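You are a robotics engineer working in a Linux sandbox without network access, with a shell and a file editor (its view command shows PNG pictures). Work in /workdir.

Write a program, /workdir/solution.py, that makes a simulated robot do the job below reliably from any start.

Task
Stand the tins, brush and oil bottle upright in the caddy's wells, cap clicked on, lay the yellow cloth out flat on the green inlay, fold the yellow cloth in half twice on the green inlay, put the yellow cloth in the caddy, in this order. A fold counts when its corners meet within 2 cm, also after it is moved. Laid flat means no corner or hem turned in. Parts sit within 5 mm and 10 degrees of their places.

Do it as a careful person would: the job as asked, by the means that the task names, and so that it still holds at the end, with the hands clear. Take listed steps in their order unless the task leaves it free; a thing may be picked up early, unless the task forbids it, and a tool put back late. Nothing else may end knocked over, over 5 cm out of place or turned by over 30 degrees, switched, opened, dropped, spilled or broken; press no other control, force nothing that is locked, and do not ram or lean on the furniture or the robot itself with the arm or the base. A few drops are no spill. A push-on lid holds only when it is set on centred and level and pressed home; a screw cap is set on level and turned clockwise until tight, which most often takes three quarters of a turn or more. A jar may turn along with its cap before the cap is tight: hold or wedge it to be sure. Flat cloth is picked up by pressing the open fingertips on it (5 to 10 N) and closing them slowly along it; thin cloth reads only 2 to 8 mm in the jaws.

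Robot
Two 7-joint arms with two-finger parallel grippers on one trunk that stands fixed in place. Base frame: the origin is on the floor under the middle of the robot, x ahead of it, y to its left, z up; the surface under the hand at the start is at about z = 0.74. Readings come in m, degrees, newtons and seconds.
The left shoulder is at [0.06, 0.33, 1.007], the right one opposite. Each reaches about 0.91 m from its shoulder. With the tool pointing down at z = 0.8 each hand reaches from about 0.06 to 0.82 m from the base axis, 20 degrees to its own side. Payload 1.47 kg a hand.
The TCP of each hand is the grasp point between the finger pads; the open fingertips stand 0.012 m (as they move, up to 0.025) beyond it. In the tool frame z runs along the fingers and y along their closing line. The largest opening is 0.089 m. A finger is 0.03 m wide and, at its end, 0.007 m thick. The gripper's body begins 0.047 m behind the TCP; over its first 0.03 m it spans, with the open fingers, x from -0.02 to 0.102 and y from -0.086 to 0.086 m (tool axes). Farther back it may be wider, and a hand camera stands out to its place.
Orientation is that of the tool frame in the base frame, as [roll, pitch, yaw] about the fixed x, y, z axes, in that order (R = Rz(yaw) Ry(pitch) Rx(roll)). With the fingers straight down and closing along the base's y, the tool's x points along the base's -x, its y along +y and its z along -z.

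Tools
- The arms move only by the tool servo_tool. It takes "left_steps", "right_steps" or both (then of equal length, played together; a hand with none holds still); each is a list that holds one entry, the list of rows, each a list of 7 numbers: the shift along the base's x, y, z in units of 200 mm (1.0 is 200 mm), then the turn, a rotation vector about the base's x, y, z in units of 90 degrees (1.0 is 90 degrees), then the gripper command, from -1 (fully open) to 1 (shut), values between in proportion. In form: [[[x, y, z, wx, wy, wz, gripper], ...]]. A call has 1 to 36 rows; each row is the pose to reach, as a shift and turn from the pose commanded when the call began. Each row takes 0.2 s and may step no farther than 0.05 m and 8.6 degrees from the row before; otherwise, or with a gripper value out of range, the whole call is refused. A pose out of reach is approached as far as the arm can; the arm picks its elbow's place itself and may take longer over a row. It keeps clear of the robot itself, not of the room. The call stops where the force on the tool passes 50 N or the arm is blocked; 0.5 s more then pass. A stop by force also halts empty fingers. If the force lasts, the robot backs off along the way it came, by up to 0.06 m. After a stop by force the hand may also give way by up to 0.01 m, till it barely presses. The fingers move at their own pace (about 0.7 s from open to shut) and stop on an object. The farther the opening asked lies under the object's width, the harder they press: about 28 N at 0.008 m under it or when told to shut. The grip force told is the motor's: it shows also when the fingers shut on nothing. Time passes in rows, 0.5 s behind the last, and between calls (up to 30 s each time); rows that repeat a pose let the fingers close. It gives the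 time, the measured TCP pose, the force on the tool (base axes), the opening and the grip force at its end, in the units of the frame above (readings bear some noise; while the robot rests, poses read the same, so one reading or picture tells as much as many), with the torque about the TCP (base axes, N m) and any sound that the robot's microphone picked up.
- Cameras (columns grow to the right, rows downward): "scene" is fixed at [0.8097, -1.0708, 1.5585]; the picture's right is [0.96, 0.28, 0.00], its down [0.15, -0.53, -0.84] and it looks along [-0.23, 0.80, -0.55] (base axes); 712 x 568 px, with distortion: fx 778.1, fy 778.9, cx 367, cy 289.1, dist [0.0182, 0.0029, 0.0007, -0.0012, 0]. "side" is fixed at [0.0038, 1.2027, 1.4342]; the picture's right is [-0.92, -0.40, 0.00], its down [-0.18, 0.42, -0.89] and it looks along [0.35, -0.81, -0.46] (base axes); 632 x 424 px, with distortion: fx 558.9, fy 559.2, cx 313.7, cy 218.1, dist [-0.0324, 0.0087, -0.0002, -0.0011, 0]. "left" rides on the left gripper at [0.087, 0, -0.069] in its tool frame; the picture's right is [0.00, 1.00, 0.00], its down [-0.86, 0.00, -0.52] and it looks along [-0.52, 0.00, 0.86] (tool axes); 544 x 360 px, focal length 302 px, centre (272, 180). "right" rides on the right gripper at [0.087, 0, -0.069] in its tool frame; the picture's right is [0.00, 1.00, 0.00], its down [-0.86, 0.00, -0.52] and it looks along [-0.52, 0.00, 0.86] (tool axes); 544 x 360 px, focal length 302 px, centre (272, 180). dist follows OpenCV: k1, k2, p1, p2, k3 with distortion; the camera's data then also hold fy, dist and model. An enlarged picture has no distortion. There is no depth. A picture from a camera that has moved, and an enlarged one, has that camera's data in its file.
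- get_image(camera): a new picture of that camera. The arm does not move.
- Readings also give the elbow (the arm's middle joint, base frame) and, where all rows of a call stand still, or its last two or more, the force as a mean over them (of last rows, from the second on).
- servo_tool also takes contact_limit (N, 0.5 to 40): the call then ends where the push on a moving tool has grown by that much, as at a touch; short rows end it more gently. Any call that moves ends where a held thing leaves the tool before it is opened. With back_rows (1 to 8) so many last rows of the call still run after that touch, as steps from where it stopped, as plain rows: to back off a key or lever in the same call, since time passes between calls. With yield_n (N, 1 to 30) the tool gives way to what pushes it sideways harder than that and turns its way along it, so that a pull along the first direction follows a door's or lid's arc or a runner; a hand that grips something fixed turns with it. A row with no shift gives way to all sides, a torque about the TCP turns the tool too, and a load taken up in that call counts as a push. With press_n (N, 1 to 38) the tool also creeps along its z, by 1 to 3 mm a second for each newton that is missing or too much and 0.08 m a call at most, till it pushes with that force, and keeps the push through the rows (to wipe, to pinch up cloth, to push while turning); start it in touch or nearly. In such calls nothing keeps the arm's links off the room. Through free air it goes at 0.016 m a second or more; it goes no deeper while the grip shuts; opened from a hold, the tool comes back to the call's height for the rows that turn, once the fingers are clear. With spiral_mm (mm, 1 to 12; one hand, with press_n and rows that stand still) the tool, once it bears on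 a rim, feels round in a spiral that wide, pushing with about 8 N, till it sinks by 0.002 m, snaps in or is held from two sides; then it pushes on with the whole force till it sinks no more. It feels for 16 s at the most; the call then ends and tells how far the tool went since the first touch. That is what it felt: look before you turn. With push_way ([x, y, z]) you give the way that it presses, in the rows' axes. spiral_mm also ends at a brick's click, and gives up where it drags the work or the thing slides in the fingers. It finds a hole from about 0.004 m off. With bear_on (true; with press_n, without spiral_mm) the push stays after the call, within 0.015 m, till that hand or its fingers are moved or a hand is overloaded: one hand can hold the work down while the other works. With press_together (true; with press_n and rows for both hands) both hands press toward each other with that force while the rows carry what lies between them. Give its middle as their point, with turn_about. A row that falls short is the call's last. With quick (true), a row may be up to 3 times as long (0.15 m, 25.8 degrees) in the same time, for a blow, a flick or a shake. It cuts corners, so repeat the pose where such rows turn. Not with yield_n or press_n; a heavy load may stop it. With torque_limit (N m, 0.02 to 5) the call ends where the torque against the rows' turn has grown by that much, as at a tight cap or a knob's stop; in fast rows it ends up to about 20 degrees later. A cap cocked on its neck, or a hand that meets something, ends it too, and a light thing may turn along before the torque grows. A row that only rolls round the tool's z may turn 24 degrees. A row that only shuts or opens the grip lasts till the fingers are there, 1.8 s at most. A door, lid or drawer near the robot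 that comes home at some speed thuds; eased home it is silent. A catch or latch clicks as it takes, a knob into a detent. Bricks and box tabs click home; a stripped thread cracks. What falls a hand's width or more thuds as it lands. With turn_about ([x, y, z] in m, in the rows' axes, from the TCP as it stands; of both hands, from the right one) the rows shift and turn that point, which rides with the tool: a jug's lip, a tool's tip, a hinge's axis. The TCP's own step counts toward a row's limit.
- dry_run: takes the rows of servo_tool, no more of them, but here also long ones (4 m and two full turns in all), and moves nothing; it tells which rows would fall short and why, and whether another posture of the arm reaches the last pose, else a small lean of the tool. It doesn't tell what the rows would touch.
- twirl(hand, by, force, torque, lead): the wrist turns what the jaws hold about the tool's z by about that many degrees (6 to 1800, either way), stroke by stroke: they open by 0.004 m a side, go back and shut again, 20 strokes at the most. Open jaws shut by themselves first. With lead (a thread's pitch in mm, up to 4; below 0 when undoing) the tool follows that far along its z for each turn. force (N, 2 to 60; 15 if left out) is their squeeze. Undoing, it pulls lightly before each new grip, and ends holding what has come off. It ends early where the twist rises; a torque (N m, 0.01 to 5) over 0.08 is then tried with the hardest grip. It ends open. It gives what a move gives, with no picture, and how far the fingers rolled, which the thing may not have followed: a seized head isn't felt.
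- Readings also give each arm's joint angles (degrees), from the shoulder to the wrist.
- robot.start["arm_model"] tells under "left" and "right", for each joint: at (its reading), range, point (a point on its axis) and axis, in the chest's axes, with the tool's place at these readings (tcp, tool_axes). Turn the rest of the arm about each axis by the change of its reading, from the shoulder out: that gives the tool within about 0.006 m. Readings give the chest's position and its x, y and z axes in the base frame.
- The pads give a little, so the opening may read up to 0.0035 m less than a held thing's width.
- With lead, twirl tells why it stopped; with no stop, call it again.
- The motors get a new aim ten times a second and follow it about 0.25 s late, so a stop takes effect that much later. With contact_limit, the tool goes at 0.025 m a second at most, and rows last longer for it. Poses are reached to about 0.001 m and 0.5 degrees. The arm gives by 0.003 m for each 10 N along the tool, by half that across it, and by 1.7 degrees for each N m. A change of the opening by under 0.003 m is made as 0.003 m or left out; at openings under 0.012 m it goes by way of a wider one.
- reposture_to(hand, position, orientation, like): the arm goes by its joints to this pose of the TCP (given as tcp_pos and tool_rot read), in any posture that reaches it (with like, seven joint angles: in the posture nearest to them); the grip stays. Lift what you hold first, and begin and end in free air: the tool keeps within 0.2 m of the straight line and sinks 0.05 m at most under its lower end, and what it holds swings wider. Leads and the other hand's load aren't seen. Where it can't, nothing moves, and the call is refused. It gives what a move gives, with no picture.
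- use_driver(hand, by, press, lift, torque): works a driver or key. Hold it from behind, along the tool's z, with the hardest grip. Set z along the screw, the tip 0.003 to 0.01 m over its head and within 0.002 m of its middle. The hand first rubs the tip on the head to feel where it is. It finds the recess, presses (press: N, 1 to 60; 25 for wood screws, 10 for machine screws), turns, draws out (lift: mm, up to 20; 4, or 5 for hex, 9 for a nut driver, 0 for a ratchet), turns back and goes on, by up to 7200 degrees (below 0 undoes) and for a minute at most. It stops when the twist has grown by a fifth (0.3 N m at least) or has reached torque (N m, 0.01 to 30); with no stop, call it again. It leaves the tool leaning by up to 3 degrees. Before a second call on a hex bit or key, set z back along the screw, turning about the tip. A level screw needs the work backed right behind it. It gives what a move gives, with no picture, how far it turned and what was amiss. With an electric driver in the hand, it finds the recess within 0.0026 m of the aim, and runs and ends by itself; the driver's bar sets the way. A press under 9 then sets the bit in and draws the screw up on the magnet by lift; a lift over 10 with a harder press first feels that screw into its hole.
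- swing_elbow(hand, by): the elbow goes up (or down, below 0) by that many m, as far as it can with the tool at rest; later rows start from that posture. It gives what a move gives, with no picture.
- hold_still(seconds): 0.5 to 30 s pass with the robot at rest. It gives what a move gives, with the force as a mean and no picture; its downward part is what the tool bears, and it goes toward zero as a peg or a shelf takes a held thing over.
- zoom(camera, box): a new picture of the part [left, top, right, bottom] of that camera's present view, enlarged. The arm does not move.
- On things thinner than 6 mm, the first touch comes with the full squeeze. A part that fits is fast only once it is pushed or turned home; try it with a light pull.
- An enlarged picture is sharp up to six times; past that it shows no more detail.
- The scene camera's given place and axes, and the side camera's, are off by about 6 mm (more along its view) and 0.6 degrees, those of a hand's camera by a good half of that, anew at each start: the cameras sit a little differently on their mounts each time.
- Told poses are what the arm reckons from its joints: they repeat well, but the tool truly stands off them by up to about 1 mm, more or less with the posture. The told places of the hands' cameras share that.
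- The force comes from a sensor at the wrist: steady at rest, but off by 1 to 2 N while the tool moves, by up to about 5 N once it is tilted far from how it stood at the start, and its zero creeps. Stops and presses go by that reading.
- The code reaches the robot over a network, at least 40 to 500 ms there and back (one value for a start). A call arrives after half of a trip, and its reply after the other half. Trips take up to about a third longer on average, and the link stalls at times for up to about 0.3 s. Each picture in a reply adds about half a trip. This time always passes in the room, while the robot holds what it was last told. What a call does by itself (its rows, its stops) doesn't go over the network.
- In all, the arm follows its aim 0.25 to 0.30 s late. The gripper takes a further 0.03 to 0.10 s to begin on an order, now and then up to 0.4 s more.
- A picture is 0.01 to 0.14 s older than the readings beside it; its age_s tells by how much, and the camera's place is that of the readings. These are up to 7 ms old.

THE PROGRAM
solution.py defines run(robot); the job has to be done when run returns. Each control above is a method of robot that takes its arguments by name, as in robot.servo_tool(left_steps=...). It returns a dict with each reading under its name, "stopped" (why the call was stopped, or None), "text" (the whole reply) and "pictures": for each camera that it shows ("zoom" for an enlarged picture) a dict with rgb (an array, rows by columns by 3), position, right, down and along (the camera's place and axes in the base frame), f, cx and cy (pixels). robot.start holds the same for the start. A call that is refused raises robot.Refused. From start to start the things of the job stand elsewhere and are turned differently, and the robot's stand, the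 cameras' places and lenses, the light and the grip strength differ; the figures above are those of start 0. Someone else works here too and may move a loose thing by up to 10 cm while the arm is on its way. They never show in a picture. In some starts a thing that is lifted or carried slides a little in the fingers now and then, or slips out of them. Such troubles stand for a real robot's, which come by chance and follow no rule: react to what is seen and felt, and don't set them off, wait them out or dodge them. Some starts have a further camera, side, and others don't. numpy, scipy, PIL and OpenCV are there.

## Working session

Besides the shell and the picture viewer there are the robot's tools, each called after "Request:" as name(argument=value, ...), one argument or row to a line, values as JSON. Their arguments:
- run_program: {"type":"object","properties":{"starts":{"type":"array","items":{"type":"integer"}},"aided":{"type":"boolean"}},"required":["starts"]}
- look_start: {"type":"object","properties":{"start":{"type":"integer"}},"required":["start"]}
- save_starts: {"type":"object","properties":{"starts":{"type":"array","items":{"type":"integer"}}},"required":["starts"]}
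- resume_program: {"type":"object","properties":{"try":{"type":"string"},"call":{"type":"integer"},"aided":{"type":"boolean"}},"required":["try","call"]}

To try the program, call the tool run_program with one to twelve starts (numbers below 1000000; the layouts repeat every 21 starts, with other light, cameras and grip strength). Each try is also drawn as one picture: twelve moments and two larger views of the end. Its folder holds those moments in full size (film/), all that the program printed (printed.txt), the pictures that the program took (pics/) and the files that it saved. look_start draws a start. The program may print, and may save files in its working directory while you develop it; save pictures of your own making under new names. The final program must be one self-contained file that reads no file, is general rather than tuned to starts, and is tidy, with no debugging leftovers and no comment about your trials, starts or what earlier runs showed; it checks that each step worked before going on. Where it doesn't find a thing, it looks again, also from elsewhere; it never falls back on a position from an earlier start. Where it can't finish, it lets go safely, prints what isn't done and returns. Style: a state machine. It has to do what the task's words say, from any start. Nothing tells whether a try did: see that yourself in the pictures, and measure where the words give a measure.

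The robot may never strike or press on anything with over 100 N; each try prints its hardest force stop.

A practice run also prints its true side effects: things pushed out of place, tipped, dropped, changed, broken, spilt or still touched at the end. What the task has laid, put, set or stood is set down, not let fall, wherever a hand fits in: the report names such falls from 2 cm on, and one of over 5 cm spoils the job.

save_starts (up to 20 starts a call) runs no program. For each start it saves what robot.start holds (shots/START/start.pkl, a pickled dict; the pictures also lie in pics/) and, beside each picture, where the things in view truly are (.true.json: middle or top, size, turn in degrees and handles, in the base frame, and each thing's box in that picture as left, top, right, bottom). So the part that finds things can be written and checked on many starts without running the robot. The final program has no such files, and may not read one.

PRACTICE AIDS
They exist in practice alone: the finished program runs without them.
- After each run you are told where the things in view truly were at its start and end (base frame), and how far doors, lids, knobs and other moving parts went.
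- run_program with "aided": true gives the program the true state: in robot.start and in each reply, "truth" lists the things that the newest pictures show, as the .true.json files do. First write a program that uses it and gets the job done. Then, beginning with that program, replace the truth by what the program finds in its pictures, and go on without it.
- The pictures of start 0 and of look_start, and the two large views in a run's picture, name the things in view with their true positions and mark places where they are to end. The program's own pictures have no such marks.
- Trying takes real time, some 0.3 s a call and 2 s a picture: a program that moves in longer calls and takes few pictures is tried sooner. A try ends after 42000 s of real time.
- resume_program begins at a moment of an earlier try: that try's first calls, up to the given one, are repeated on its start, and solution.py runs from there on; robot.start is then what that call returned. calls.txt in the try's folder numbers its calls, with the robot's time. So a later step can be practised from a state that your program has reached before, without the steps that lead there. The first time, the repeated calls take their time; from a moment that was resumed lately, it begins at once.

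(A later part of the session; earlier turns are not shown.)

```bash
cd /workdir; echo 5; tail -12 runs/009_start5/log.txt | cut -c1-250; echo 10; grep -n -B12 -A22 TROUBLE runs/009_start10/log.txt | grep -v "get_image\|zoom t" | cut -c1-230; echo 14; sed -n '/===== bottle cap/,$p' runs/009_start14/log.txt | grep -v "^#" | cut -c1-220
```

```text
5
#83 servo_tool t=154.3 real2  n1 R[0.7792, -0.4336, 0.8431][45, 34, 34] F[-0.3, 0.1, 1.2] w0.014 g18.5
#84 get_image t=None real1 {'camera': 'right'}
   caddy [0.  0.3 0. ] -0.07 0.78
#85 zoom t=None real1 {'camera': 'right', 'box': [192, 144, 360, 255]}
   held [-0.8 -0.  -0.8] 0.1 0.76
      vs truth [ 1.3  1.5 -1.4] truth [0.794, -0.419, 0.831] 45.0 0
      vs truth [ 0.5  0.8 -1.4] truth [0.794, -0.419, 0.831] 45.0 0
#86 servo_tool t=156.2 real1  n1 R[0.7802, -0.4332, 0.843][45, 34, 33] F[-0.4, 0.2, 1.0] w0.014 g19.0
#87 servo_tool t=159.2 real4 {'contact_limit': 4} n11 R[0.7795, -0.4329, 0.801][45, 34, 34] F[-0.4, 0.4, 2.0] w0.014 g18.6
   put short -0.7
#88 servo_tool t=160.6 real2  n2 R[0.7792, -0.4327, 0.8][45, 34, 34] F[-0.3, 0.3, 1.3] w0.026 g0.1
#89 servo_tool t=162.5 real2  n5 R[0.7791, -0.4332, 0.8776][45, 34, 34] F[-0.3, 0.5, 1.2] w0.026 g0.0
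10
157-   locate oil bottle [ 0.3042 -0.2508  0.7815] [-0. -0.  1.] 0.99 0.86
158-      vs truth [ 0.2  0.2 -0.5] truth [0.304, -0.251, 0.782] 91.0 0
159-#100 dry_run t=None real1 every row is in reach
160-   route oil bottle take [0.304, -0.251, 0.795, -0.0, 0.0, 0.0, 0.052] put [0.591, -0.415, 0.8, -0.0, 0.0, -0.0, 0.042] way z [0.83, 0.83, 0.83, 0.83] [0. 0. 1.]
161-#101 servo_tool t=174.2 real5  n20 R[0.3041, -0.2508, 0.8614][0, 0, 0] F[-0.1, -0.4, 0.0] w0.0511 g0.1
164-   hover [-0.8  0.9  0. ] 0.0 0.92
165-#104 servo_tool t=178.7 real4 {'contact_limit': 5} n15 R[0.3042, -0.2499, 0.795][0, 0, 0] F[-0.1, -0.5, 0.0] w0.0511 g0.1
166-#105 servo_tool t=179.9 real1  n2 R[0.3041, -0.25, 0.7951][0, 0, 0] F[-0.3, -0.5, 0.3] w0.03 g9.2
167-#106 servo_tool t=183.1 real4  n19 R[0.5287, -0.3231, 0.83][0, 0, 0] F[-0.3, -0.4, -0.1] w0.0247 g0.0 | stopped in row 14 (right hand): the held thing left the tool; the commanded pose is now the measured one
168:TROUBLE the right hand did not arrive (stopped in row 14 (right hand): the held thing left the tool; the commanded pose is now the measured one)
169-#107 servo_tool t=184.5 real1  n1 R[0.5294, -0.3233, 0.8302][0, 0, 0] F[-0.2, -0.4, 0.0] w0.0701 g0.1
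170-#108 servo_tool t=185.7 real1  n2 R[0.5287, -0.3229, 0.9104][0, 0, 0] F[0.1, -0.5, -0.1] w0.0701 g0.0
171-===== oil bottle
172-#109 servo_tool t=188.9 real3  n12 R[0.5223, -0.2975, 1.1156][45, 22, 22] F[-0.3, -0.6, -0.1] w0.0869 g0.1
174-#111 servo_tool t=192.1 real3  n10 R[0.4317, -0.2001, 1.1151][0, 32, 0] F[0.0, -0.5, 0.0] w0.0869 g0.1
176-   survey 1 oil bottle [(np.float64(0.63), [0.465, -0.304, 0.787])]
177-   survey 1 bottle cap [(np.float64(0.07), [0.669, -0.549, 0.749])]
178-#113 servo_tool t=197.6 real7  n18 R[0.4551, -0.2662, 0.9127][-75, 8, -30] F[-0.1, 0.0, 0.5] w0.0869 g0.1
181-   locate oil bottle [ 0.4652 -0.3045  0.7865] [-0. -0.  1.] 1.0 0.85
182-      vs truth [ 0.2  0.5 -0.5] truth [0.465, -0.305, 0.787] 89.0 0
183-#116 dry_run t=None real2 every row is in reach
184-   route oil bottle take [0.465, -0.305, 0.8, -0.0, 0.0, 0.0, 0.052] put [0.591, -0.415, 0.8, -0.0, 0.0, -0.0, 0.042] way z [0.83, 0.83] [0. 0. 1.]
185-#117 servo_tool t=204.3 real6  n20 R[0.465, -0.3043, 0.8669][0, 0, 0] F[-0.1, -0.3, 0.1] w0.0523 g0.1
188-   hover [-0.8  0.6  0. ] 0.0 0.91
189-#120 servo_tool t=208.8 real6 {'contact_limit': 5} n15 R[0.4646, -0.3041, 0.8][0, 0, 0] F[0.0, -0.6, 0.1] w0.0523 g0.0
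190-#121 servo_tool t=210.0 real3  n2 R[0.4645, -0.3051, 0.7997][0, 0, 0] F[-0.3, -0.7, 0.0] w0.03 g9.0
14
===== bottle cap
   locate bottle cap [ 0.3463 -0.1078  0.7488] [0.96 0.27 0.  ] 1.0 0.71
      vs truth [ 0.3 -0.8 -0.2] truth [0.346, -0.107, 0.749] -164.0 90
   chamfer 0.1
   hollow [-0.96 -0.27 -0.  ] 0.16 0.94
   hollow [0.96 0.27 0.  ] 0.95 0.71
   route bottle cap take [0.346, -0.108, 0.766, 15.835, 0.0, 0.0, 0.04] put [0.598, -0.238, 0.771, 120.0, 0.0, -0.0, 0.03] way z [0.801, 0.801] [-0.5   0.87  0.  ]
   hover [-0.6  0.4  0. ] 0.0 1.0
   caddy [-3.1 -0.2 -0. ] 0.03 0.68
   held [-0.7 -0.  -1.5] 0.1 0.44
      vs truth [ 0.8 -0.5 -1.6] truth [0.597, -0.237, 0.785] 10.0 90
      vs truth [ 1.1 -1.1 -0.1] truth [0.597, -0.237, 0.785] 10.0 90
   put short -1.2
===== bottle cap
   locate bottle cap [ 0.5986 -0.2375  0.7538] [-0.51  0.86  0.  ] 1.0 0.89
      vs truth [ 0.6 -0.5 -0.2] truth [0.598, -0.237, 0.754] 30.0 90
   chamfer 0.08
   hollow [ 0.51 -0.86 -0.  ] 0.23 0.99
   hollow [-0.51  0.86  0.  ] 1.02 0.68
   route bottle cap take [0.599, -0.237, 0.771, 120.478, -0.0, 0.0, 0.04] put [0.595, -0.239, 0.771, 120.0, 0.0, -0.0, 0.03] way z [0.801, 0.801] [-0.5   0.87  0.  ]
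   hover [-0.  -0.7  0. ] 0.0 1.0
   caddy [-0.9  0.2 -0. ] -0.06 0.88
   held [ 0.3  0.  -0.3] 0.3 0.52
      vs truth [ 0.4 -2.4 -1.4] truth [0.594, -0.238, 0.784] 30.0 90
      vs truth [ 0.3 -2.2 -1.1] truth [0.594, -0.238, 0.784] 30.0 90
   put short -1.3
===== bottle cap
   locate bottle cap [ 0.595  -0.2372  0.7538] [-0.5   0.87  0.  ] 0.96 0.87
      vs truth [-0.  -0.2 -0.2] truth [0.595, -0.237, 0.754] 30.0 90
   chamfer 0.08
   hollow [ 0.5  -0.87 -0.  ] 0.21 0.99
   hollow [-0.5   0.87  0.  ] 1.0 0.68
   route bottle cap take [0.595, -0.237, 0.771, -60.005, -0.0, 0.0, 0.04] put [0.594, -0.238, 0.771, -60.0, 0.0, -0.0, 0.03] way z [0.801, 0.801] [-0.5   0.87  0.  ]
   hover [0.1 0.2 0. ] 0.0 1.0
   caddy [ 2.1 -1.  -0. ] 0.19 0.32
   held [ 0.5 -0.   0.3] 0.1 0.96
      vs truth [-1.   0.3 -0.1] truth [0.594, -0.239, 0.783] 30.0 90
      vs truth [-0.7 -0.1 -0.4] truth [0.594, -0.239, 0.783] 30.0 90
   put short -0.5
===== bottle cap
   locate bottle cap [ 0.5949 -0.2388  0.7538] [-0.5   0.86  0.  ] 0.96 0.89
      vs truth [-0.1 -0.8 -0.2] truth [0.595, -0.238, 0.754] 30.0 90
   chamfer 0.08
   hollow [ 0.5  -0.86 -0.  ] 0.22 0.99
   hollow [-0.5   0.86  0.  ] 1.0 0.68
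   route bottle cap take [0.595, -0.239, 0.771, 120.18, -0.0, 0.0, 0.04] put [0.594, -0.238, 0.771, 120.0, 0.0, -0.0, 0.03] way z [0.801, 0.801] [-0.5   0.87  0.  ]
   hover [-0.3 -0.4  0. ] 0.0 1.0
   caddy [ 0.3 -0.3 -0. ] -0.01 0.85
   held [-0.3 -0.  -0.6] 0.0 0.44
      vs truth [ 0.6 -0.4  0. ] truth [0.593, -0.237, 0.784] 31.0 90
      vs truth [ 0.7 -0.6  0.6] truth [0.593, -0.237, 0.784] 31.0 90
   put short -0.3
      vs truth [  45.9 -131.1   32.6] truth [0.593, -0.238, 0.754] 30.0 90
_force: 22.2
right_joint angles: [26.1, 33.1, -36.1, 98.0, 22.8, 56.1, -18.2]
right_elbow: [0.249, -0.2719, 1.2291]
right joints allow a turn about the tool's z of: [210.0, -170.0]
chest position: [-0.0004, 0.0001, 1.0071]
chest axes: [[1.0, 0.0, 0.0002], [0.0, 1.0, -0.0001], [-0.0002, 0.0001, 1.0]]
force: 22.2
right_joint angles: [25.9, 33.2, -35.9, 97.9, 23.1, 55.6, -18.4]
right_elbow: [0.2499, -0.2718, 1.2289]
right joints allow a turn about the tool's z of: [210.0, -170.0]
chest position: [-0.0006, 0.0002, 1.0071]
chest axes: [[1.0, 0.0, 0.0005], [0.0, 1.0, -0.0002], [-0.0005, 0.0002, 1.0]]
r_force: 21.7
right_joint angles: [25.5, 33.4, -35.6, 97.7, 23.4, 54.7, -18.7]
right_elbow: [0.2511, -0.2729, 1.228]
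right joints allow a turn about the tool's z of: [210.0, -170.0]
chest position: [-0.0008, 0.0004, 1.007]
chest axes: [[1.0, 0.0, 0.0008], [0.0, 1.0, -0.0004], [-0.0008, 0.0004, 1.0]]
      vs truth [  44.9 -131.1   32.6] truth [0.594, -0.238, 0.754] 30.0 90
```

```bash
cd /workdir && ls -la . src dev && wc -l src/*.py && cat src/10_motion.py
```

```text
.:
total 100
drwxr-xr-x  8 agent agent  4096 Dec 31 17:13 .
drwxr-xr-x 22 root  root   4096 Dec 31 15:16 ..
drwxr-xr-x  2 agent agent  4096 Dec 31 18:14 dev
drwxr-xr-x  2 agent agent  4096 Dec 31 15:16 pics
drwxr-xr-x 23 agent agent  4096 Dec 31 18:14 runs
drwxr-xr-x 42 agent agent  4096 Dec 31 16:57 shots
-rw-r--r--  1 agent agent 66238 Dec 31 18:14 solution.py
drwxr-xr-x  2 agent agent  4096 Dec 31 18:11 src
drwxr-xr-x  3 agent agent  4096 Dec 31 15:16 start0

dev:
total 4036
drwxr-xr-x 2 agent agent    4096 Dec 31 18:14 .
drwxr-xr-x 8 agent agent    4096 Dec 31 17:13 ..
-rw-r--r-- 1 agent agent 1648462 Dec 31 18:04 a.png
-rw-r--r-- 1 agent agent 2321388 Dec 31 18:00 b.png
-rw-r--r-- 1 agent agent    6071 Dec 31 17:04 base0.py
-rw-r--r-- 1 agent agent    6740 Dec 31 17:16 cloth1.py
-rw-r--r-- 1 agent agent     196 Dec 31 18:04 corr10.pkl
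-rw-r--r-- 1 agent agent     196 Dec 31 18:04 corr14.pkl
-rw-r--r-- 1 agent agent     196 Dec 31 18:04 corr17.pkl
-rw-r--r-- 1 agent agent     196 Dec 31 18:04 corr2.pkl
-rw-r--r-- 1 agent agent     196 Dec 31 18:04 corr6.pkl
-rw-r--r-- 1 agent agent    1587 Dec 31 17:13 debug.py
-rw-r--r-- 1 agent agent    1574 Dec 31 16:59 e1.py
-rw-r--r-- 1 agent agent    1347 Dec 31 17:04 e2.py
-rw-r--r-- 1 agent agent    1754 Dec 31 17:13 e3.py
-rw-r--r-- 1 agent agent     606 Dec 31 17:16 e4.py
-rw-r--r-- 1 agent agent    1341 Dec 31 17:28 e5.py
-rw-r--r-- 1 agent agent    2454 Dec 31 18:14 e6.py
-rw-r--r-- 1 agent agent     729 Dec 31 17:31 env.py
-rw-r--r-- 1 agent agent    1705 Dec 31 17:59 fitcaddy.py
-rwxr-xr-x 1 agent agent     133 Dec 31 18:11 mk.sh
-rw-r--r-- 1 agent agent     712 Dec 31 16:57 sheet.py
-rw-r--r-- 1 agent agent     525 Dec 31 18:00 t1.py
-rw-r--r-- 1 agent agent    2515 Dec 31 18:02 t2.py
-rw-r--r-- 1 agent agent    2353 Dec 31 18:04 t3.py
-rw-r--r-- 1 agent agent    1218 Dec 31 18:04 t4.py
-rw-r--r-- 1 agent agent    2312 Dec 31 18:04 t5.py
-rw-r--r-- 1 agent agent    2360 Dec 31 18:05 t6.py
-rw-r--r-- 1 agent agent    1254 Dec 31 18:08 t7.py
-rw-r--r-- 1 agent agent   25242 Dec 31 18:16 t8.out
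-rw-r--r-- 1 agent agent     954 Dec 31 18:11 t8.py
-rw-r--r-- 1 agent agent    1126 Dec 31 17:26 tops.py
-rw-r--r-- 1 agent agent     276 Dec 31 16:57 truth.py

src:
total 84
drwxr-xr-x 2 agent agent  4096 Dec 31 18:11 .
drwxr-xr-x 8 agent agent  4096 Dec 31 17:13 ..
-rw-r--r-- 1 agent agent 10276 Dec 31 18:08 10_motion.py
-rw-r--r-- 1 agent agent  9748 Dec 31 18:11 20_camera.py
-rw-r--r-- 1 agent agent  4144 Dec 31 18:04 30_edges.py
-rw-r--r-- 1 agent agent  8651 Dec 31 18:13 40_shapes.py
-rw-r--r-- 1 agent agent  7434 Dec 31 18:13 50_room.py
-rw-r--r-- 1 agent agent  6221 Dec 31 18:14 60_grips.py
-rw-r--r-- 1 agent agent 15723 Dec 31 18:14 65_stower.py
  285 src/10_motion.py
  209 src/20_camera.py
   76 src/30_edges.py
  157 src/40_shapes.py
  139 src/50_room.py
  112 src/60_grips.py
  302 src/65_stower.py
 1280 total
import collections
import functools
import itertools

import cv2
import numpy as np
from scipy import ndimage
from scipy.spatial.transform import Rotation

# ----------------------------------------------------------------------------
# Geometry of the robot
#
# A hand pose is the vector [x, y, z, face, lean_x, lean_y, opening]: the TCP,
# the azimuth of the camera's side of the hand, the lean of the fingers from
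# straight down (degrees, toward where they point) and the jaws' opening.
# ----------------------------------------------------------------------------

HANDS = ("left", "right")
SIDE = {"left": 1, "right": -1}
SHOULDER = {h: np.array([0.06, 0.33 * SIDE[h], 1.007]) for h in HANDS}
WIDE = 0.089
PAD = 0.0147
REACH = 0.632
UP = np.array([0.0, 0.0, 1.0])
CAMERA_MOUNT = np.array([0.087, 0.0, -0.069])


class Trouble(Exception):
    """A step did not work out; the state machine decides what comes next."""


def norm(v):
    return float(np.linalg.norm(v))


def unit(v):
    v = np.asarray(v, float)
    return v / (np.linalg.norm(v) + 1e-12)


def heading(degrees):
    return np.array([np.cos(np.radians(degrees)), np.sin(np.radians(degrees))])


def azimuth(v):
    return float(np.degrees(np.arctan2(v[1], v[0])))


def wrap(degrees, period=360.0):
    return (degrees + period / 2) % period - period / 2


def across(v):
    return np.array([-v[1], v[0]])


def at(xy, z):
    return np.array([xy[0], xy[1], z], float)


def pose(p, face=0.0, lean=(0.0, 0.0), opening=WIDE):
    """A hand pose. A single number as lean tips the fingers toward the camera's side."""
    if np.isscalar(lean):
        lean = lean * heading(face)
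    return np.array([p[0], p[1], p[2], face, lean[0], lean[1], opening], float)


def moved(q, by=(0.0, 0.0, 0.0), z=None, opening=None):
    q = np.array(q, float)
    q[:3] += by
    if z is not None:
        q[2] = z
    if opening is not None:
        q[6] = opening
    return q


def lean_matrix(lean):
    return Rotation.from_rotvec([lean[1], -lean[0], 0.0], degrees=True).as_matrix()


def axes(q):
    """The tool's axes (columns) in the base frame."""
    c, s = heading(q[3])
    return lean_matrix(q[4:6]) @ np.array([[c, s, 0.0], [s, -c, 0.0], [0.0, 0.0, -1.0]])


def face_and_lean(frame, near):
    z = frame[:, 2]
    lean = unit(z[:2]) * np.degrees(np.arccos(np.clip(-z[2], -1, 1)))
    face = azimuth(lean_matrix(lean).T @ frame[:, 0])
    return near + wrap(face - near), lean


def outward(hand, p):
    return azimuth(np.asarray(p)[:2] - SHOULDER[hand][:2])


def wrist(hand, q):
    z = axes(q)[:, 2]
    flange = q[:3] - 0.247 * z
    d = at(heading(outward(hand, flange)), -0.15)
    return flange - 0.076 * unit(d - (d @ z) * z)


def in_reach(hand, q):
    return (norm(wrist(hand, q) - SHOULDER[hand]) < REACH
            and abs(q[3] - outward(hand, q)) < 160)


def reaching(hand, q):
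    """The pose, leaned away from the shoulder as far as it takes to be in reach."""
    q = np.array(q, float)
    away = heading(outward(hand, q))
    while norm(wrist(hand, q) - SHOULDER[hand]) > REACH and norm(q[4:6]) < 80:
        q[4:6] += away
    return q


def tip_length(opening):
    """How far the fingertips stand beyond the TCP."""
    return 0.025 - 0.0131 * ((opening - 0.017) / 0.072) ** 2


@functools.lru_cache(maxsize=256)
def hand_model(opening):
    """Spheres (x, y, z, radius in the tool's axes) that trace the fingers and cover the rest of the hand."""
    half, tip = opening / 2, tip_length(opening)
    parts = []
    for s in (-1, 1):
        for back, thick in ((0, 0.007), (0.011, 0.01), (0.023, 0.013), (0.036, 0.016)):
            parts += [(x, s * (half + y), tip - back, 0) for x in (-PAD, -PAD / 2, 0, PAD / 2, PAD) for y in (0, thick)]
        parts += [(0, s * (half + 0.016), tip - 0.05, 0.016), (0, s * (half + 0.026), -0.062, 0.019),
                  (0, s * 0.022, -0.077, 0.03), (0, s * 0.015, -0.115, 0.04)]
    parts += [(0, 0, -z, 0.048) for z in (0.16, 0.2, 0.24, 0.28)]
    parts += [(*CAMERA_MOUNT, 0.02), (0.06, 0, -0.1, 0.014), (-0.053, 0, -0.112, 0.03)]
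    return np.array(parts)


def hand_spheres(q):
    model = hand_model(round(q[6], 3))
    return q[:3] + model[:, :3] @ axes(q).T, model[:, 3]


def lowest(q):
    centres, radii = hand_spheres(q)
    return (centres[:, 2] - radii).min()


def strain(hand, q):
    """How awkward a pose is for the arm; infinite if it is out of reach."""
    if not in_reach(hand, q):
        return np.inf
    span = norm(wrist(hand, q) - SHOULDER[hand])
    back = -q[4:6] @ heading(outward(hand, q))
    return (max(0, span - 0.57) * 15 + max(0, 0.33 - span) * 15 + max(0, back) / 25
            + max(0, abs(q[3] - outward(hand, q)) - 120) / 40)


def pose_of(hand, p, frame, opening):
    face, lean = face_and_lean(frame, outward(hand, p))
    return pose(p, face, lean, opening)


def arm_spheres(hand, q):
    """The hand and the forearm, with the elbow taken to be up."""
    centres, radii = hand_spheres(q)
    w = wrist(hand, q)
    span = min(norm(w - SHOULDER[hand]), 0.645)
    along = unit(w - SHOULDER[hand])
    a = (span ** 2 + 0.298 ** 2 - 0.351 ** 2) / (2 * span)
    elbow = SHOULDER[hand] + a * along + np.sqrt(max(0.298 ** 2 - a ** 2, 0)) * unit(UP - along[2] * along)
    forearm = np.linspace(w, elbow, 8)
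    return np.vstack([centres, forearm]), np.concatenate([radii, np.full(8, 0.055)])


def gap_between(a, b):
    distance = np.linalg.norm(a[0][:, None] - b[0][None], axis=2)
    return float((distance - a[1][:, None] - b[1][None]).min())


def arms_gap(left, right):
    return gap_between(arm_spheres("left", left), arm_spheres("right", right))


class Arms:
    """Moves the hands along straight pieces between poses and keeps the last readings."""

    def __init__(self, robot):
        self.robot = robot
        self.readings = robot.start
        self.opening = {h: 0.0 if robot.start[h + "_finger_force"] > 4 else robot.start[h + "_width"]
                        for h in HANDS}

    def call(self, name, **arguments):
        try:
            reply = getattr(self.robot, name)(**arguments)
        except self.robot.Refused as refusal:
            raise Trouble(f"{name} was refused: {refusal}") from None
        if "left_tcp_pos" in reply:
            self.readings = reply
        return reply

    def read(self, hand, name):
        return np.array(self.readings[f"{hand}_{name}"], float)

    def width(self, hand):
        return float(self.read(hand, "width"))

    def force(self, hand):
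        return self.read(hand, "wrist_force")

    def frame(self, hand):
        return Rotation.from_euler("xyz", self.read(hand, "tool_rot"), degrees=True).as_matrix()

    def pose(self, hand):
        p = self.read(hand, "tcp_pos")
        roll = self.read(hand, "joint angles")[6]
        near = azimuth(p - self.read(hand, "elbow")) + SIDE[hand] * roll
        face, lean = face_and_lean(self.frame(hand), near)
        return pose(p, face, lean, self.opening[hand])

    def rows(self, ways, step, turn):
        """Cuts the ways of one or both hands into rows that they play together."""
        last = {h: self.pose(h) for h in ways}
        rows = {h: [] for h in ways}
        for goals in zip(*ways.values()):
            count = 1
            for h, q in zip(ways, goals):
                d = q - last[h]
                count = max(count, int(np.ceil(norm(d[:3]) / step)),
                            int(np.ceil((abs(d[3]) + norm(d[4:6])) / turn)))
            for h, q in zip(ways, goals):
                rows[h] += [last[h] + (q - last[h]) * k / count for k in range(1, count + 1)]
                last[h] = q
        return rows

    def steps(self, hand, rows):
        p, frame = self.read(hand, "tcp_pos"), self.frame(hand)
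        return [[[*map(float, (q[:3] - p) / 0.2),
                  *map(float, Rotation.from_matrix(axes(q) @ frame.T).as_rotvec(degrees=True) / 90),
                  float(np.clip(1 - 2 * q[6] / WIDE, -1, 1))] for q in rows]]

    def move(self, ways, step=0.045, turn=7.0, **options):
        """Plays ways ({hand: [poses]}); returns why it was stopped, or None."""
        rows = self.rows(ways, step, turn)
        total, done = len(next(iter(rows.values()))), 0
        while done < total:
            count = min(36, total - done)
            for h in rows:
                start = self.pose(h)
                swing = [abs(q[3] - start[3]) + norm(q[4:6] - start[4:6]) for q in rows[h][done:done + count]]
                count = min([count] + [max(k, 1) for k, s in enumerate(swing) if s > 125])
            part = {h: rows[h][done:done + count] for h in rows}
            reply = self.call("servo_tool", **{h + "_steps": self.steps(h, part[h]) for h in part}, **options)
            for h in part:
                self.opening[h] = part[h][-1][6]
            done += count
            if reply["stopped"]:
                return reply["stopped"]
            if done < total and any(norm(self.read(h, "tcp_pos") - part[h][-1][:3]) > 0.004 for h in part):
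                if any(norm(self.read(h, "tcp_pos") - part[h][-1][:3]) > 0.03 for h in part):
                    return "fell short"
                rows, done = self.rows({h: rows[h][done:] for h in rows}, step * 1.02, turn * 1.02), 0
                total = len(next(iter(rows.values())))
        return None

    def go(self, ways, slack=0.012, **options):
        """A move through free air that has to arrive."""
        stopped = self.move(ways, **options)
        for h, way in ways.items():
            q = self.pose(h)
            if norm(q[:3] - way[-1][:3]) > slack or norm(q[3:6] - way[-1][3:6]) > 8:
                raise Trouble(f"the {h} hand did not arrive ({stopped or 'out of reach'})")

    def can_follow(self, hand, way):
        """Whether the robot's own check finds all of the way in reach."""
        for coarse in (1, 1.5, 2, 3):
            rows = self.rows({hand: way}, 0.1 * coarse, 25 * coarse)[hand]
            if len(rows) <= 36:
                break
        return "every row is in reach" in self.call("dry_run", **{hand + "_steps": self.steps(hand, rows)})["text"]

    def shift(self, hand, by=(0.0, 0.0, 0.0), opening=None, **options):
        return self.move({hand: [moved(self.pose(hand), by, opening=opening)]}, **options)
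```

```bash
cd /workdir && cat src/20_camera.py src/30_edges.py
```

```text
# ----------------------------------------------------------------------------
# Pictures
# ----------------------------------------------------------------------------

class View:
    """A picture together with the place of its camera."""

    def __init__(self, picture, tool=None, correction=None, grey=None):
        self.rgb = np.ascontiguousarray(picture["rgb"])
        self.grey = usual_grey(self.rgb) if grey is None else grey
        self.position = np.array(picture["position"], float)
        self.axes = np.array([picture["right"], picture["down"], picture["along"]], float).T
        self.focal = np.array([picture["f"], picture.get("fy", picture["f"])], float)
        self.centre = np.array([picture["cx"], picture["cy"]], float) - 0.5
        self.distortion = np.array(picture.get("dist", np.zeros(5)), float)
        self.tool = tool
        self.told = self.position, self.axes
        if correction is not None:
            self.correct(correction)

    def correct(self, correction):
        """Applies a shift and a turn, both in the camera's own axes, to its told place."""
        position, frame = self.told
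        self.position = position + frame @ correction[:3]
        self.axes = frame @ Rotation.from_rotvec(correction[3:6]).as_matrix()

    def project(self, points):
        local = (np.asarray(points, float) - self.position) @ self.axes
        xy = local[..., :2] / np.maximum(local[..., 2:], 1e-4)
        if self.distortion.any():
            k1, k2, p1, p2, k3 = self.distortion
            x, y = np.clip(xy[..., 0], -1.2, 1.2), np.clip(xy[..., 1], -1.2, 1.2)
            r2 = x * x + y * y
            radial = 1 + r2 * (k1 + r2 * (k2 + r2 * k3))
            xy = np.stack([x * radial + 2 * p1 * x * y + p2 * (r2 + 2 * x * x),
                           y * radial + p1 * (r2 + 2 * y * y) + 2 * p2 * x * y], -1)
        return xy * self.focal + self.centre

    def rays(self, pixels):
        xy = (np.asarray(pixels, float) - self.centre) / self.focal
        if self.distortion.any():
            xy = cv2.undistortPoints(xy.reshape(-1, 1, 2), np.eye(3), self.distortion).reshape(xy.shape)
        return np.concatenate([xy, np.ones_like(xy[..., :1])], -1) @ self.axes.T

    def on_level(self, pixels, z):
        """Where the pixels' rays meet the height z."""
        rays = self.rays(pixels)
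        return self.position + rays * ((z - self.position[2]) / np.minimum(rays[..., 2:], -1e-3))

    def shows(self, points, margin=0):
        u = self.project(points)
        height, width = self.rgb.shape[:2]
        return ((u[..., 0] > margin) & (u[..., 0] < width - 1 - margin)
                & (u[..., 1] > margin) & (u[..., 1] < height - 1 - margin))

    def sees(self, points):
        """Which points are in the picture and not behind the camera's own fingers."""
        return self.shows(points, 3) & (self.sample(self.clear, points) > 0.99)

    def sample(self, image, points):
        """The values of an image of this view's size where the points appear."""
        u = np.clip(self.project(points), -9, 9999).astype(np.float32)
        if u.ndim == 2:
            u = np.vstack([u, [(0, 0)]]).astype(np.float32)[None]
            return cv2.remap(image, u, None, cv2.INTER_LINEAR)[0, :-1]
        return cv2.remap(image, u, None, cv2.INTER_LINEAR)

    def tones(self):
        return cv2.GaussianBlur(self.rgb.astype(np.float32), (0, 0), 0.9) / np.float32(self.rgb.mean() + 10)

    def colours(self):
        """How far each pixel is of each named colour (0 to 1), with the table's colour taken as grey."""
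        r, g, b, light = shares(self.rgb * (100 / self.grey))
        light = light / 100
        plain = ramp(np.abs(r - g), 0.07, 0.04) * ramp(np.abs(r - b - 0.02), 0.1, 0.06)
        maps = {"red": ramp(r - g, 0.15, 0.25),
                "yellow": ramp(r - b, 0.1, 0.2) * ramp(r - g, 0.22, 0.16) * ramp(r - g, -0.02, 0.03),
                "cream": plain * ramp(light + 8 * (r - b), 1.45, 1.95),
                "black": plain * ramp(light, 0.75, 0.5),
                "steel": plain * ramp(light, 0.5, 0.8),
                "tan": ramp(r - b, 0.05, 0.1) * ramp(r - b, 0.28, 0.22) * ramp(r - g, 0.0, 0.03),
                "blue": ramp(b - r, 0.12, 0.2) * ramp(b - g, 0.05, 0.11),
                "teal": ramp(b - r, 0.06, 0.11) * ramp(g - r, 0.04, 0.08) * ramp(b - g, 0.08, 0.05),
                "green": ramp(g - r, 0.03, 0.08) * ramp(g - b, 0.015, 0.045)}
        return {name: (image * self.clear).astype(np.float32) for name, image in maps.items()}

    def clear(self):
        """1 in the picture, but 0 where a hand camera's own fingers may hide the room."""
        mask = np.zeros(self.rgb.shape[:2], np.uint8)
        if self.tool is not None:
            half, tip = self.tool[6] / 2, tip_length(self.tool[6])
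            for s in (-1, 1):
                for ys, zs in (((half - 0.003, half + 0.014), (tip + 0.002, -0.03)),
                               ((half - 0.003, half + 0.035), (tip - 0.036, -0.055))):
                    box = np.array([(x, s * y, z) for x in (-0.018, 0.018) for y in ys for z in zs])
                    u = self.project(self.tool[:3] + box @ axes(self.tool).T)
                    cv2.fillConvexPoly(mask, cv2.convexHull(np.round(u).astype(np.int32)), 1)
        return 1 - cv2.dilate(mask, disc(1)).astype(np.float32)


class Plan:
    """A level grid on the table onto which pictures are laid; its rows run along x, its columns along y."""

    def __init__(self, low, high, cell):
        self.low, self.cell = np.array(low, float), cell
        self.shape = tuple(np.round((np.array(high) - self.low) / cell).astype(int))

    def points(self, z):
        i, j = np.indices(self.shape)
        return np.stack([self.low[0] + i * self.cell, self.low[1] + j * self.cell, np.full(self.shape, z)], -1)

    def place(self, index):
        return self.low + np.asarray(index, float) * self.cell

    def index(self, xy):
        return (np.asarray(xy, float)[..., :2] - self.low) / self.cell

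    def value(self, image, xy):
        index = np.moveaxis(np.atleast_2d(self.index(xy)), -1, 0)
        return ndimage.map_coordinates(np.asarray(image, np.float32), index, order=1)

    def lay(self, view, z):
        """The picture laid onto the height z, and where it is valid."""
        points = self.points(z)
        return view.sample(view.rgb, points), view.sees(points)


class Eyes:
    """Takes pictures, with each camera's mounting error taken out as far as it is known."""

    def __init__(self, arms):
        self.arms = arms
        self.correction = {}
        self.grey = {}

    def view(self, camera, picture):
        tool = moved(self.arms.pose(camera), opening=self.arms.width(camera)) if camera in HANDS else None
        return View(picture, tool, self.correction.get(camera), self.grey.get(camera))

    def look(self, camera):
        return self.view(camera, self.arms.call("get_image", camera=camera)["pictures"][camera])

    def zoom(self, camera, whole, points):
        """An enlarged picture of the part of the view `whole` that holds the points."""
        height, width = whole.rgb.shape[:2]
        u = whole.project(points)
        size = np.clip(max(np.ptp(u[:, 0]) / width, np.ptp(u[:, 1]) / height), 1 / 6, 1)
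        half = size * np.array([width, height]) / 2
        middle = np.clip((u.min(0) + u.max(0)) / 2, half, np.array([width, height]) - half)
        box = [int(round(v)) for v in (*(middle - half), *(middle + half))]
        return self.view(camera, self.arms.call("zoom", camera=camera, box=box)["pictures"]["zoom"])


def viewing(target, distance, face=0.0, slant=0.0, opening=WIDE):
    """The hand pose whose camera looks at the target; with no slant it looks straight down,
    with a positive one it stands off to the camera's side of the hand."""
    q = pose((0, 0, 0), face, 31.1 - slant, opening)
    frame = axes(q)
    along = frame @ np.array([-0.517, 0.0, 0.856])
    q[:3] = np.asarray(target, float) - distance * along - frame @ CAMERA_MOUNT
    return q


def shares(rgb, blur=0.8):
    """Each colour's share of a pixel's brightness, and that brightness."""
    image = cv2.GaussianBlur(rgb.astype(np.float32), (0, 0), blur) if blur else rgb.astype(np.float32)
    total = image.sum(-1) + 6
    return image[..., 0] / total, image[..., 1] / total, image[..., 2] / total, total / 3


def ramp(x, low, high):
    return np.clip((x - low) / (high - low), 0, 1)


def usual_grey(rgb):
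    """The middle colour of a picture's paler, nearly colourless pixels."""
    r, g, b, light = shares(rgb)
    tint = np.abs(r - g) + np.abs(b - g) + (light < np.percentile(light, 30))
    return np.maximum(np.median(rgb[tint <= np.percentile(tint, 25)], axis=0), 1.0)


def pieces(mask, least=1):
    """The connected pieces of a mask, largest first."""
    count, labels, stats, _ = cv2.connectedComponentsWithStats(mask.astype(np.uint8))
    order = sorted(range(1, count), key=lambda k: -stats[k, cv2.CC_STAT_AREA])
    return [labels == k for k in order[:12] if stats[k, cv2.CC_STAT_AREA] >= least]


def disc(radius):
    return cv2.getStructuringElement(cv2.MORPH_ELLIPSE, (2 * radius + 1, 2 * radius + 1))


def opened(mask, radius):
    return cv2.morphologyEx(mask.astype(np.uint8), cv2.MORPH_OPEN, disc(radius)) > 0


def closed(mask, radius):
    return cv2.morphologyEx(mask.astype(np.uint8), cv2.MORPH_CLOSE, disc(radius)) > 0


def outline(mask):
    """The outer border of a mask as (row, column) points."""
    borders, _ = cv2.findContours(mask.astype(np.uint8), cv2.RETR_EXTERNAL, cv2.CHAIN_APPROX_NONE)
    return max(borders, key=len)[:, 0, ::-1].astype(float)


# ----------------------------------------------------------------------------
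# Fitting a model's edges to pictures
# ----------------------------------------------------------------------------

def edge_slopes(view, pixels, normals):
    """How steeply the colour changes along the normals at the pixels (any number of them a row)."""
    ends = [cv2.remap(view.tones, *np.moveaxis((pixels + s * normals[:, None]).astype(np.float32), -1, 0),
                      cv2.INTER_CUBIC, borderMode=cv2.BORDER_REPLICATE) for s in (-1, 1)]
    return np.linalg.norm(ends[1] - ends[0], axis=2)


def match_edges(view, points, tangents, slide, reach):
    """Slides the model over the picture by up to `slide` metres, then seeks each point's edge within `reach`.
    Returns the edges' pixels, their normals (in metres a pixel) and their weights."""
    u = view.project(points)
    t = view.project(points + 1e-3 * tangents) - u
    normals = np.stack([-t[:, 1], t[:, 0]], 1) / (np.linalg.norm(t, axis=1, keepdims=True) + 1e-9)
    metre = view.focal[0] / np.median(np.linalg.norm(points - view.position, axis=1))
    seen = view.sees(points)
    if slide:
        steps = np.arange(0, slide * metre + 1, max(slide * metre / 16, 1.0))
        steps = np.concatenate([-steps[:0:-1], steps])
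        shifts = np.stack(np.meshgrid(steps, steps), -1).reshape(-1, 2)
        slopes = edge_slopes(view, u[:, None] + shifts, normals * max(steps[1] - steps[0], 1))
        u = u + shifts[np.argmax(np.sqrt(slopes[seen]).sum(0))]
    span = max(reach * metre, 1.5)
    offsets = np.arange(-np.ceil(span + 1), np.ceil(span + 1) + 0.1, 0.5)
    slopes = edge_slopes(view, u[:, None] + offsets[:, None] * normals[:, None], normals)
    best = np.clip(np.argmax(slopes * np.exp(-0.5 * (offsets / span) ** 2), 1), 1, len(offsets) - 2)
    a, b, c = (slopes[np.arange(len(u)), best + k] for k in (-1, 0, 1))
    found = offsets[best] + 0.5 * np.clip(0.5 * (a - c) / np.minimum(a - 2 * b + c, -1e-6), -1, 1)
    return u + found[:, None] * normals, normals / metre, seen * np.clip((b - 0.02) / 0.08, 0, 1)


def fit_edges(views, edges, carry, spread, slide):
    """Finds the parameters, each of about its spread, that bring a model's edges onto the pictures' edges.
    edges(x, view) gives points and tangents, carry(x, view, points) takes points to where x has them.
    Returns the parameters and the share of the points in view that met an edge."""
    spread = np.array(spread, float)
    x = np.zeros(len(spread))
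    for slide, reach in ((slide, 0.002), (slide / 3, 0.002), (0, 0.0015), (0, 0.001)):
        matches = []
        for view in views:
            points, tangents = edges(x, view)
            matches.append((view, points, *match_edges(view, carry(x, view, points), tangents, slide, reach)))
        weights = np.concatenate([m[4] for m in matches])

        def errors(y):
            return np.concatenate([((view.project(carry(y, view, points)) - pixels) * normals).sum(1)
                                   for view, points, pixels, normals, _ in matches])

        for scale in (max(slide, reach), reach / 2, reach / 3):
            e = errors(x)
            slope = np.stack([errors(x + d) - e for d in np.eye(len(x)) * 1e-5], 1) / 1e-5
            weighted = slope.T * weights / (1 + (e / scale) ** 2) / 0.003 ** 2
            x = x - np.linalg.solve(weighted @ slope + np.diag(spread ** -2), weighted @ e + x / spread ** 2)
    pixel = np.concatenate([np.linalg.norm(m[3], axis=1) for m in matches])
    met = (np.abs(errors(x)) < np.maximum(0.0005, 0.7 * pixel)) & (weights > 0.3)
    return x, met.sum() / max(sum(view.sees(carry(x, view, points)).sum() for view, points, *_ in matches), 25)


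def turning(vector):
    """The turn by a rotation vector in radians."""
    return Rotation.from_rotvec(vector).as_matrix()


def ring(centre, radius, count):
    a = np.linspace(0, 2 * np.pi, count, endpoint=False)
    out = np.stack([np.cos(a), np.sin(a), 0 * a], 1)
    return np.array(centre) + radius * out, np.cross(UP, out)


def line(a, b, count):
    return np.linspace(a, b, count), np.tile(unit(np.subtract(b, a)), (count, 1))
```

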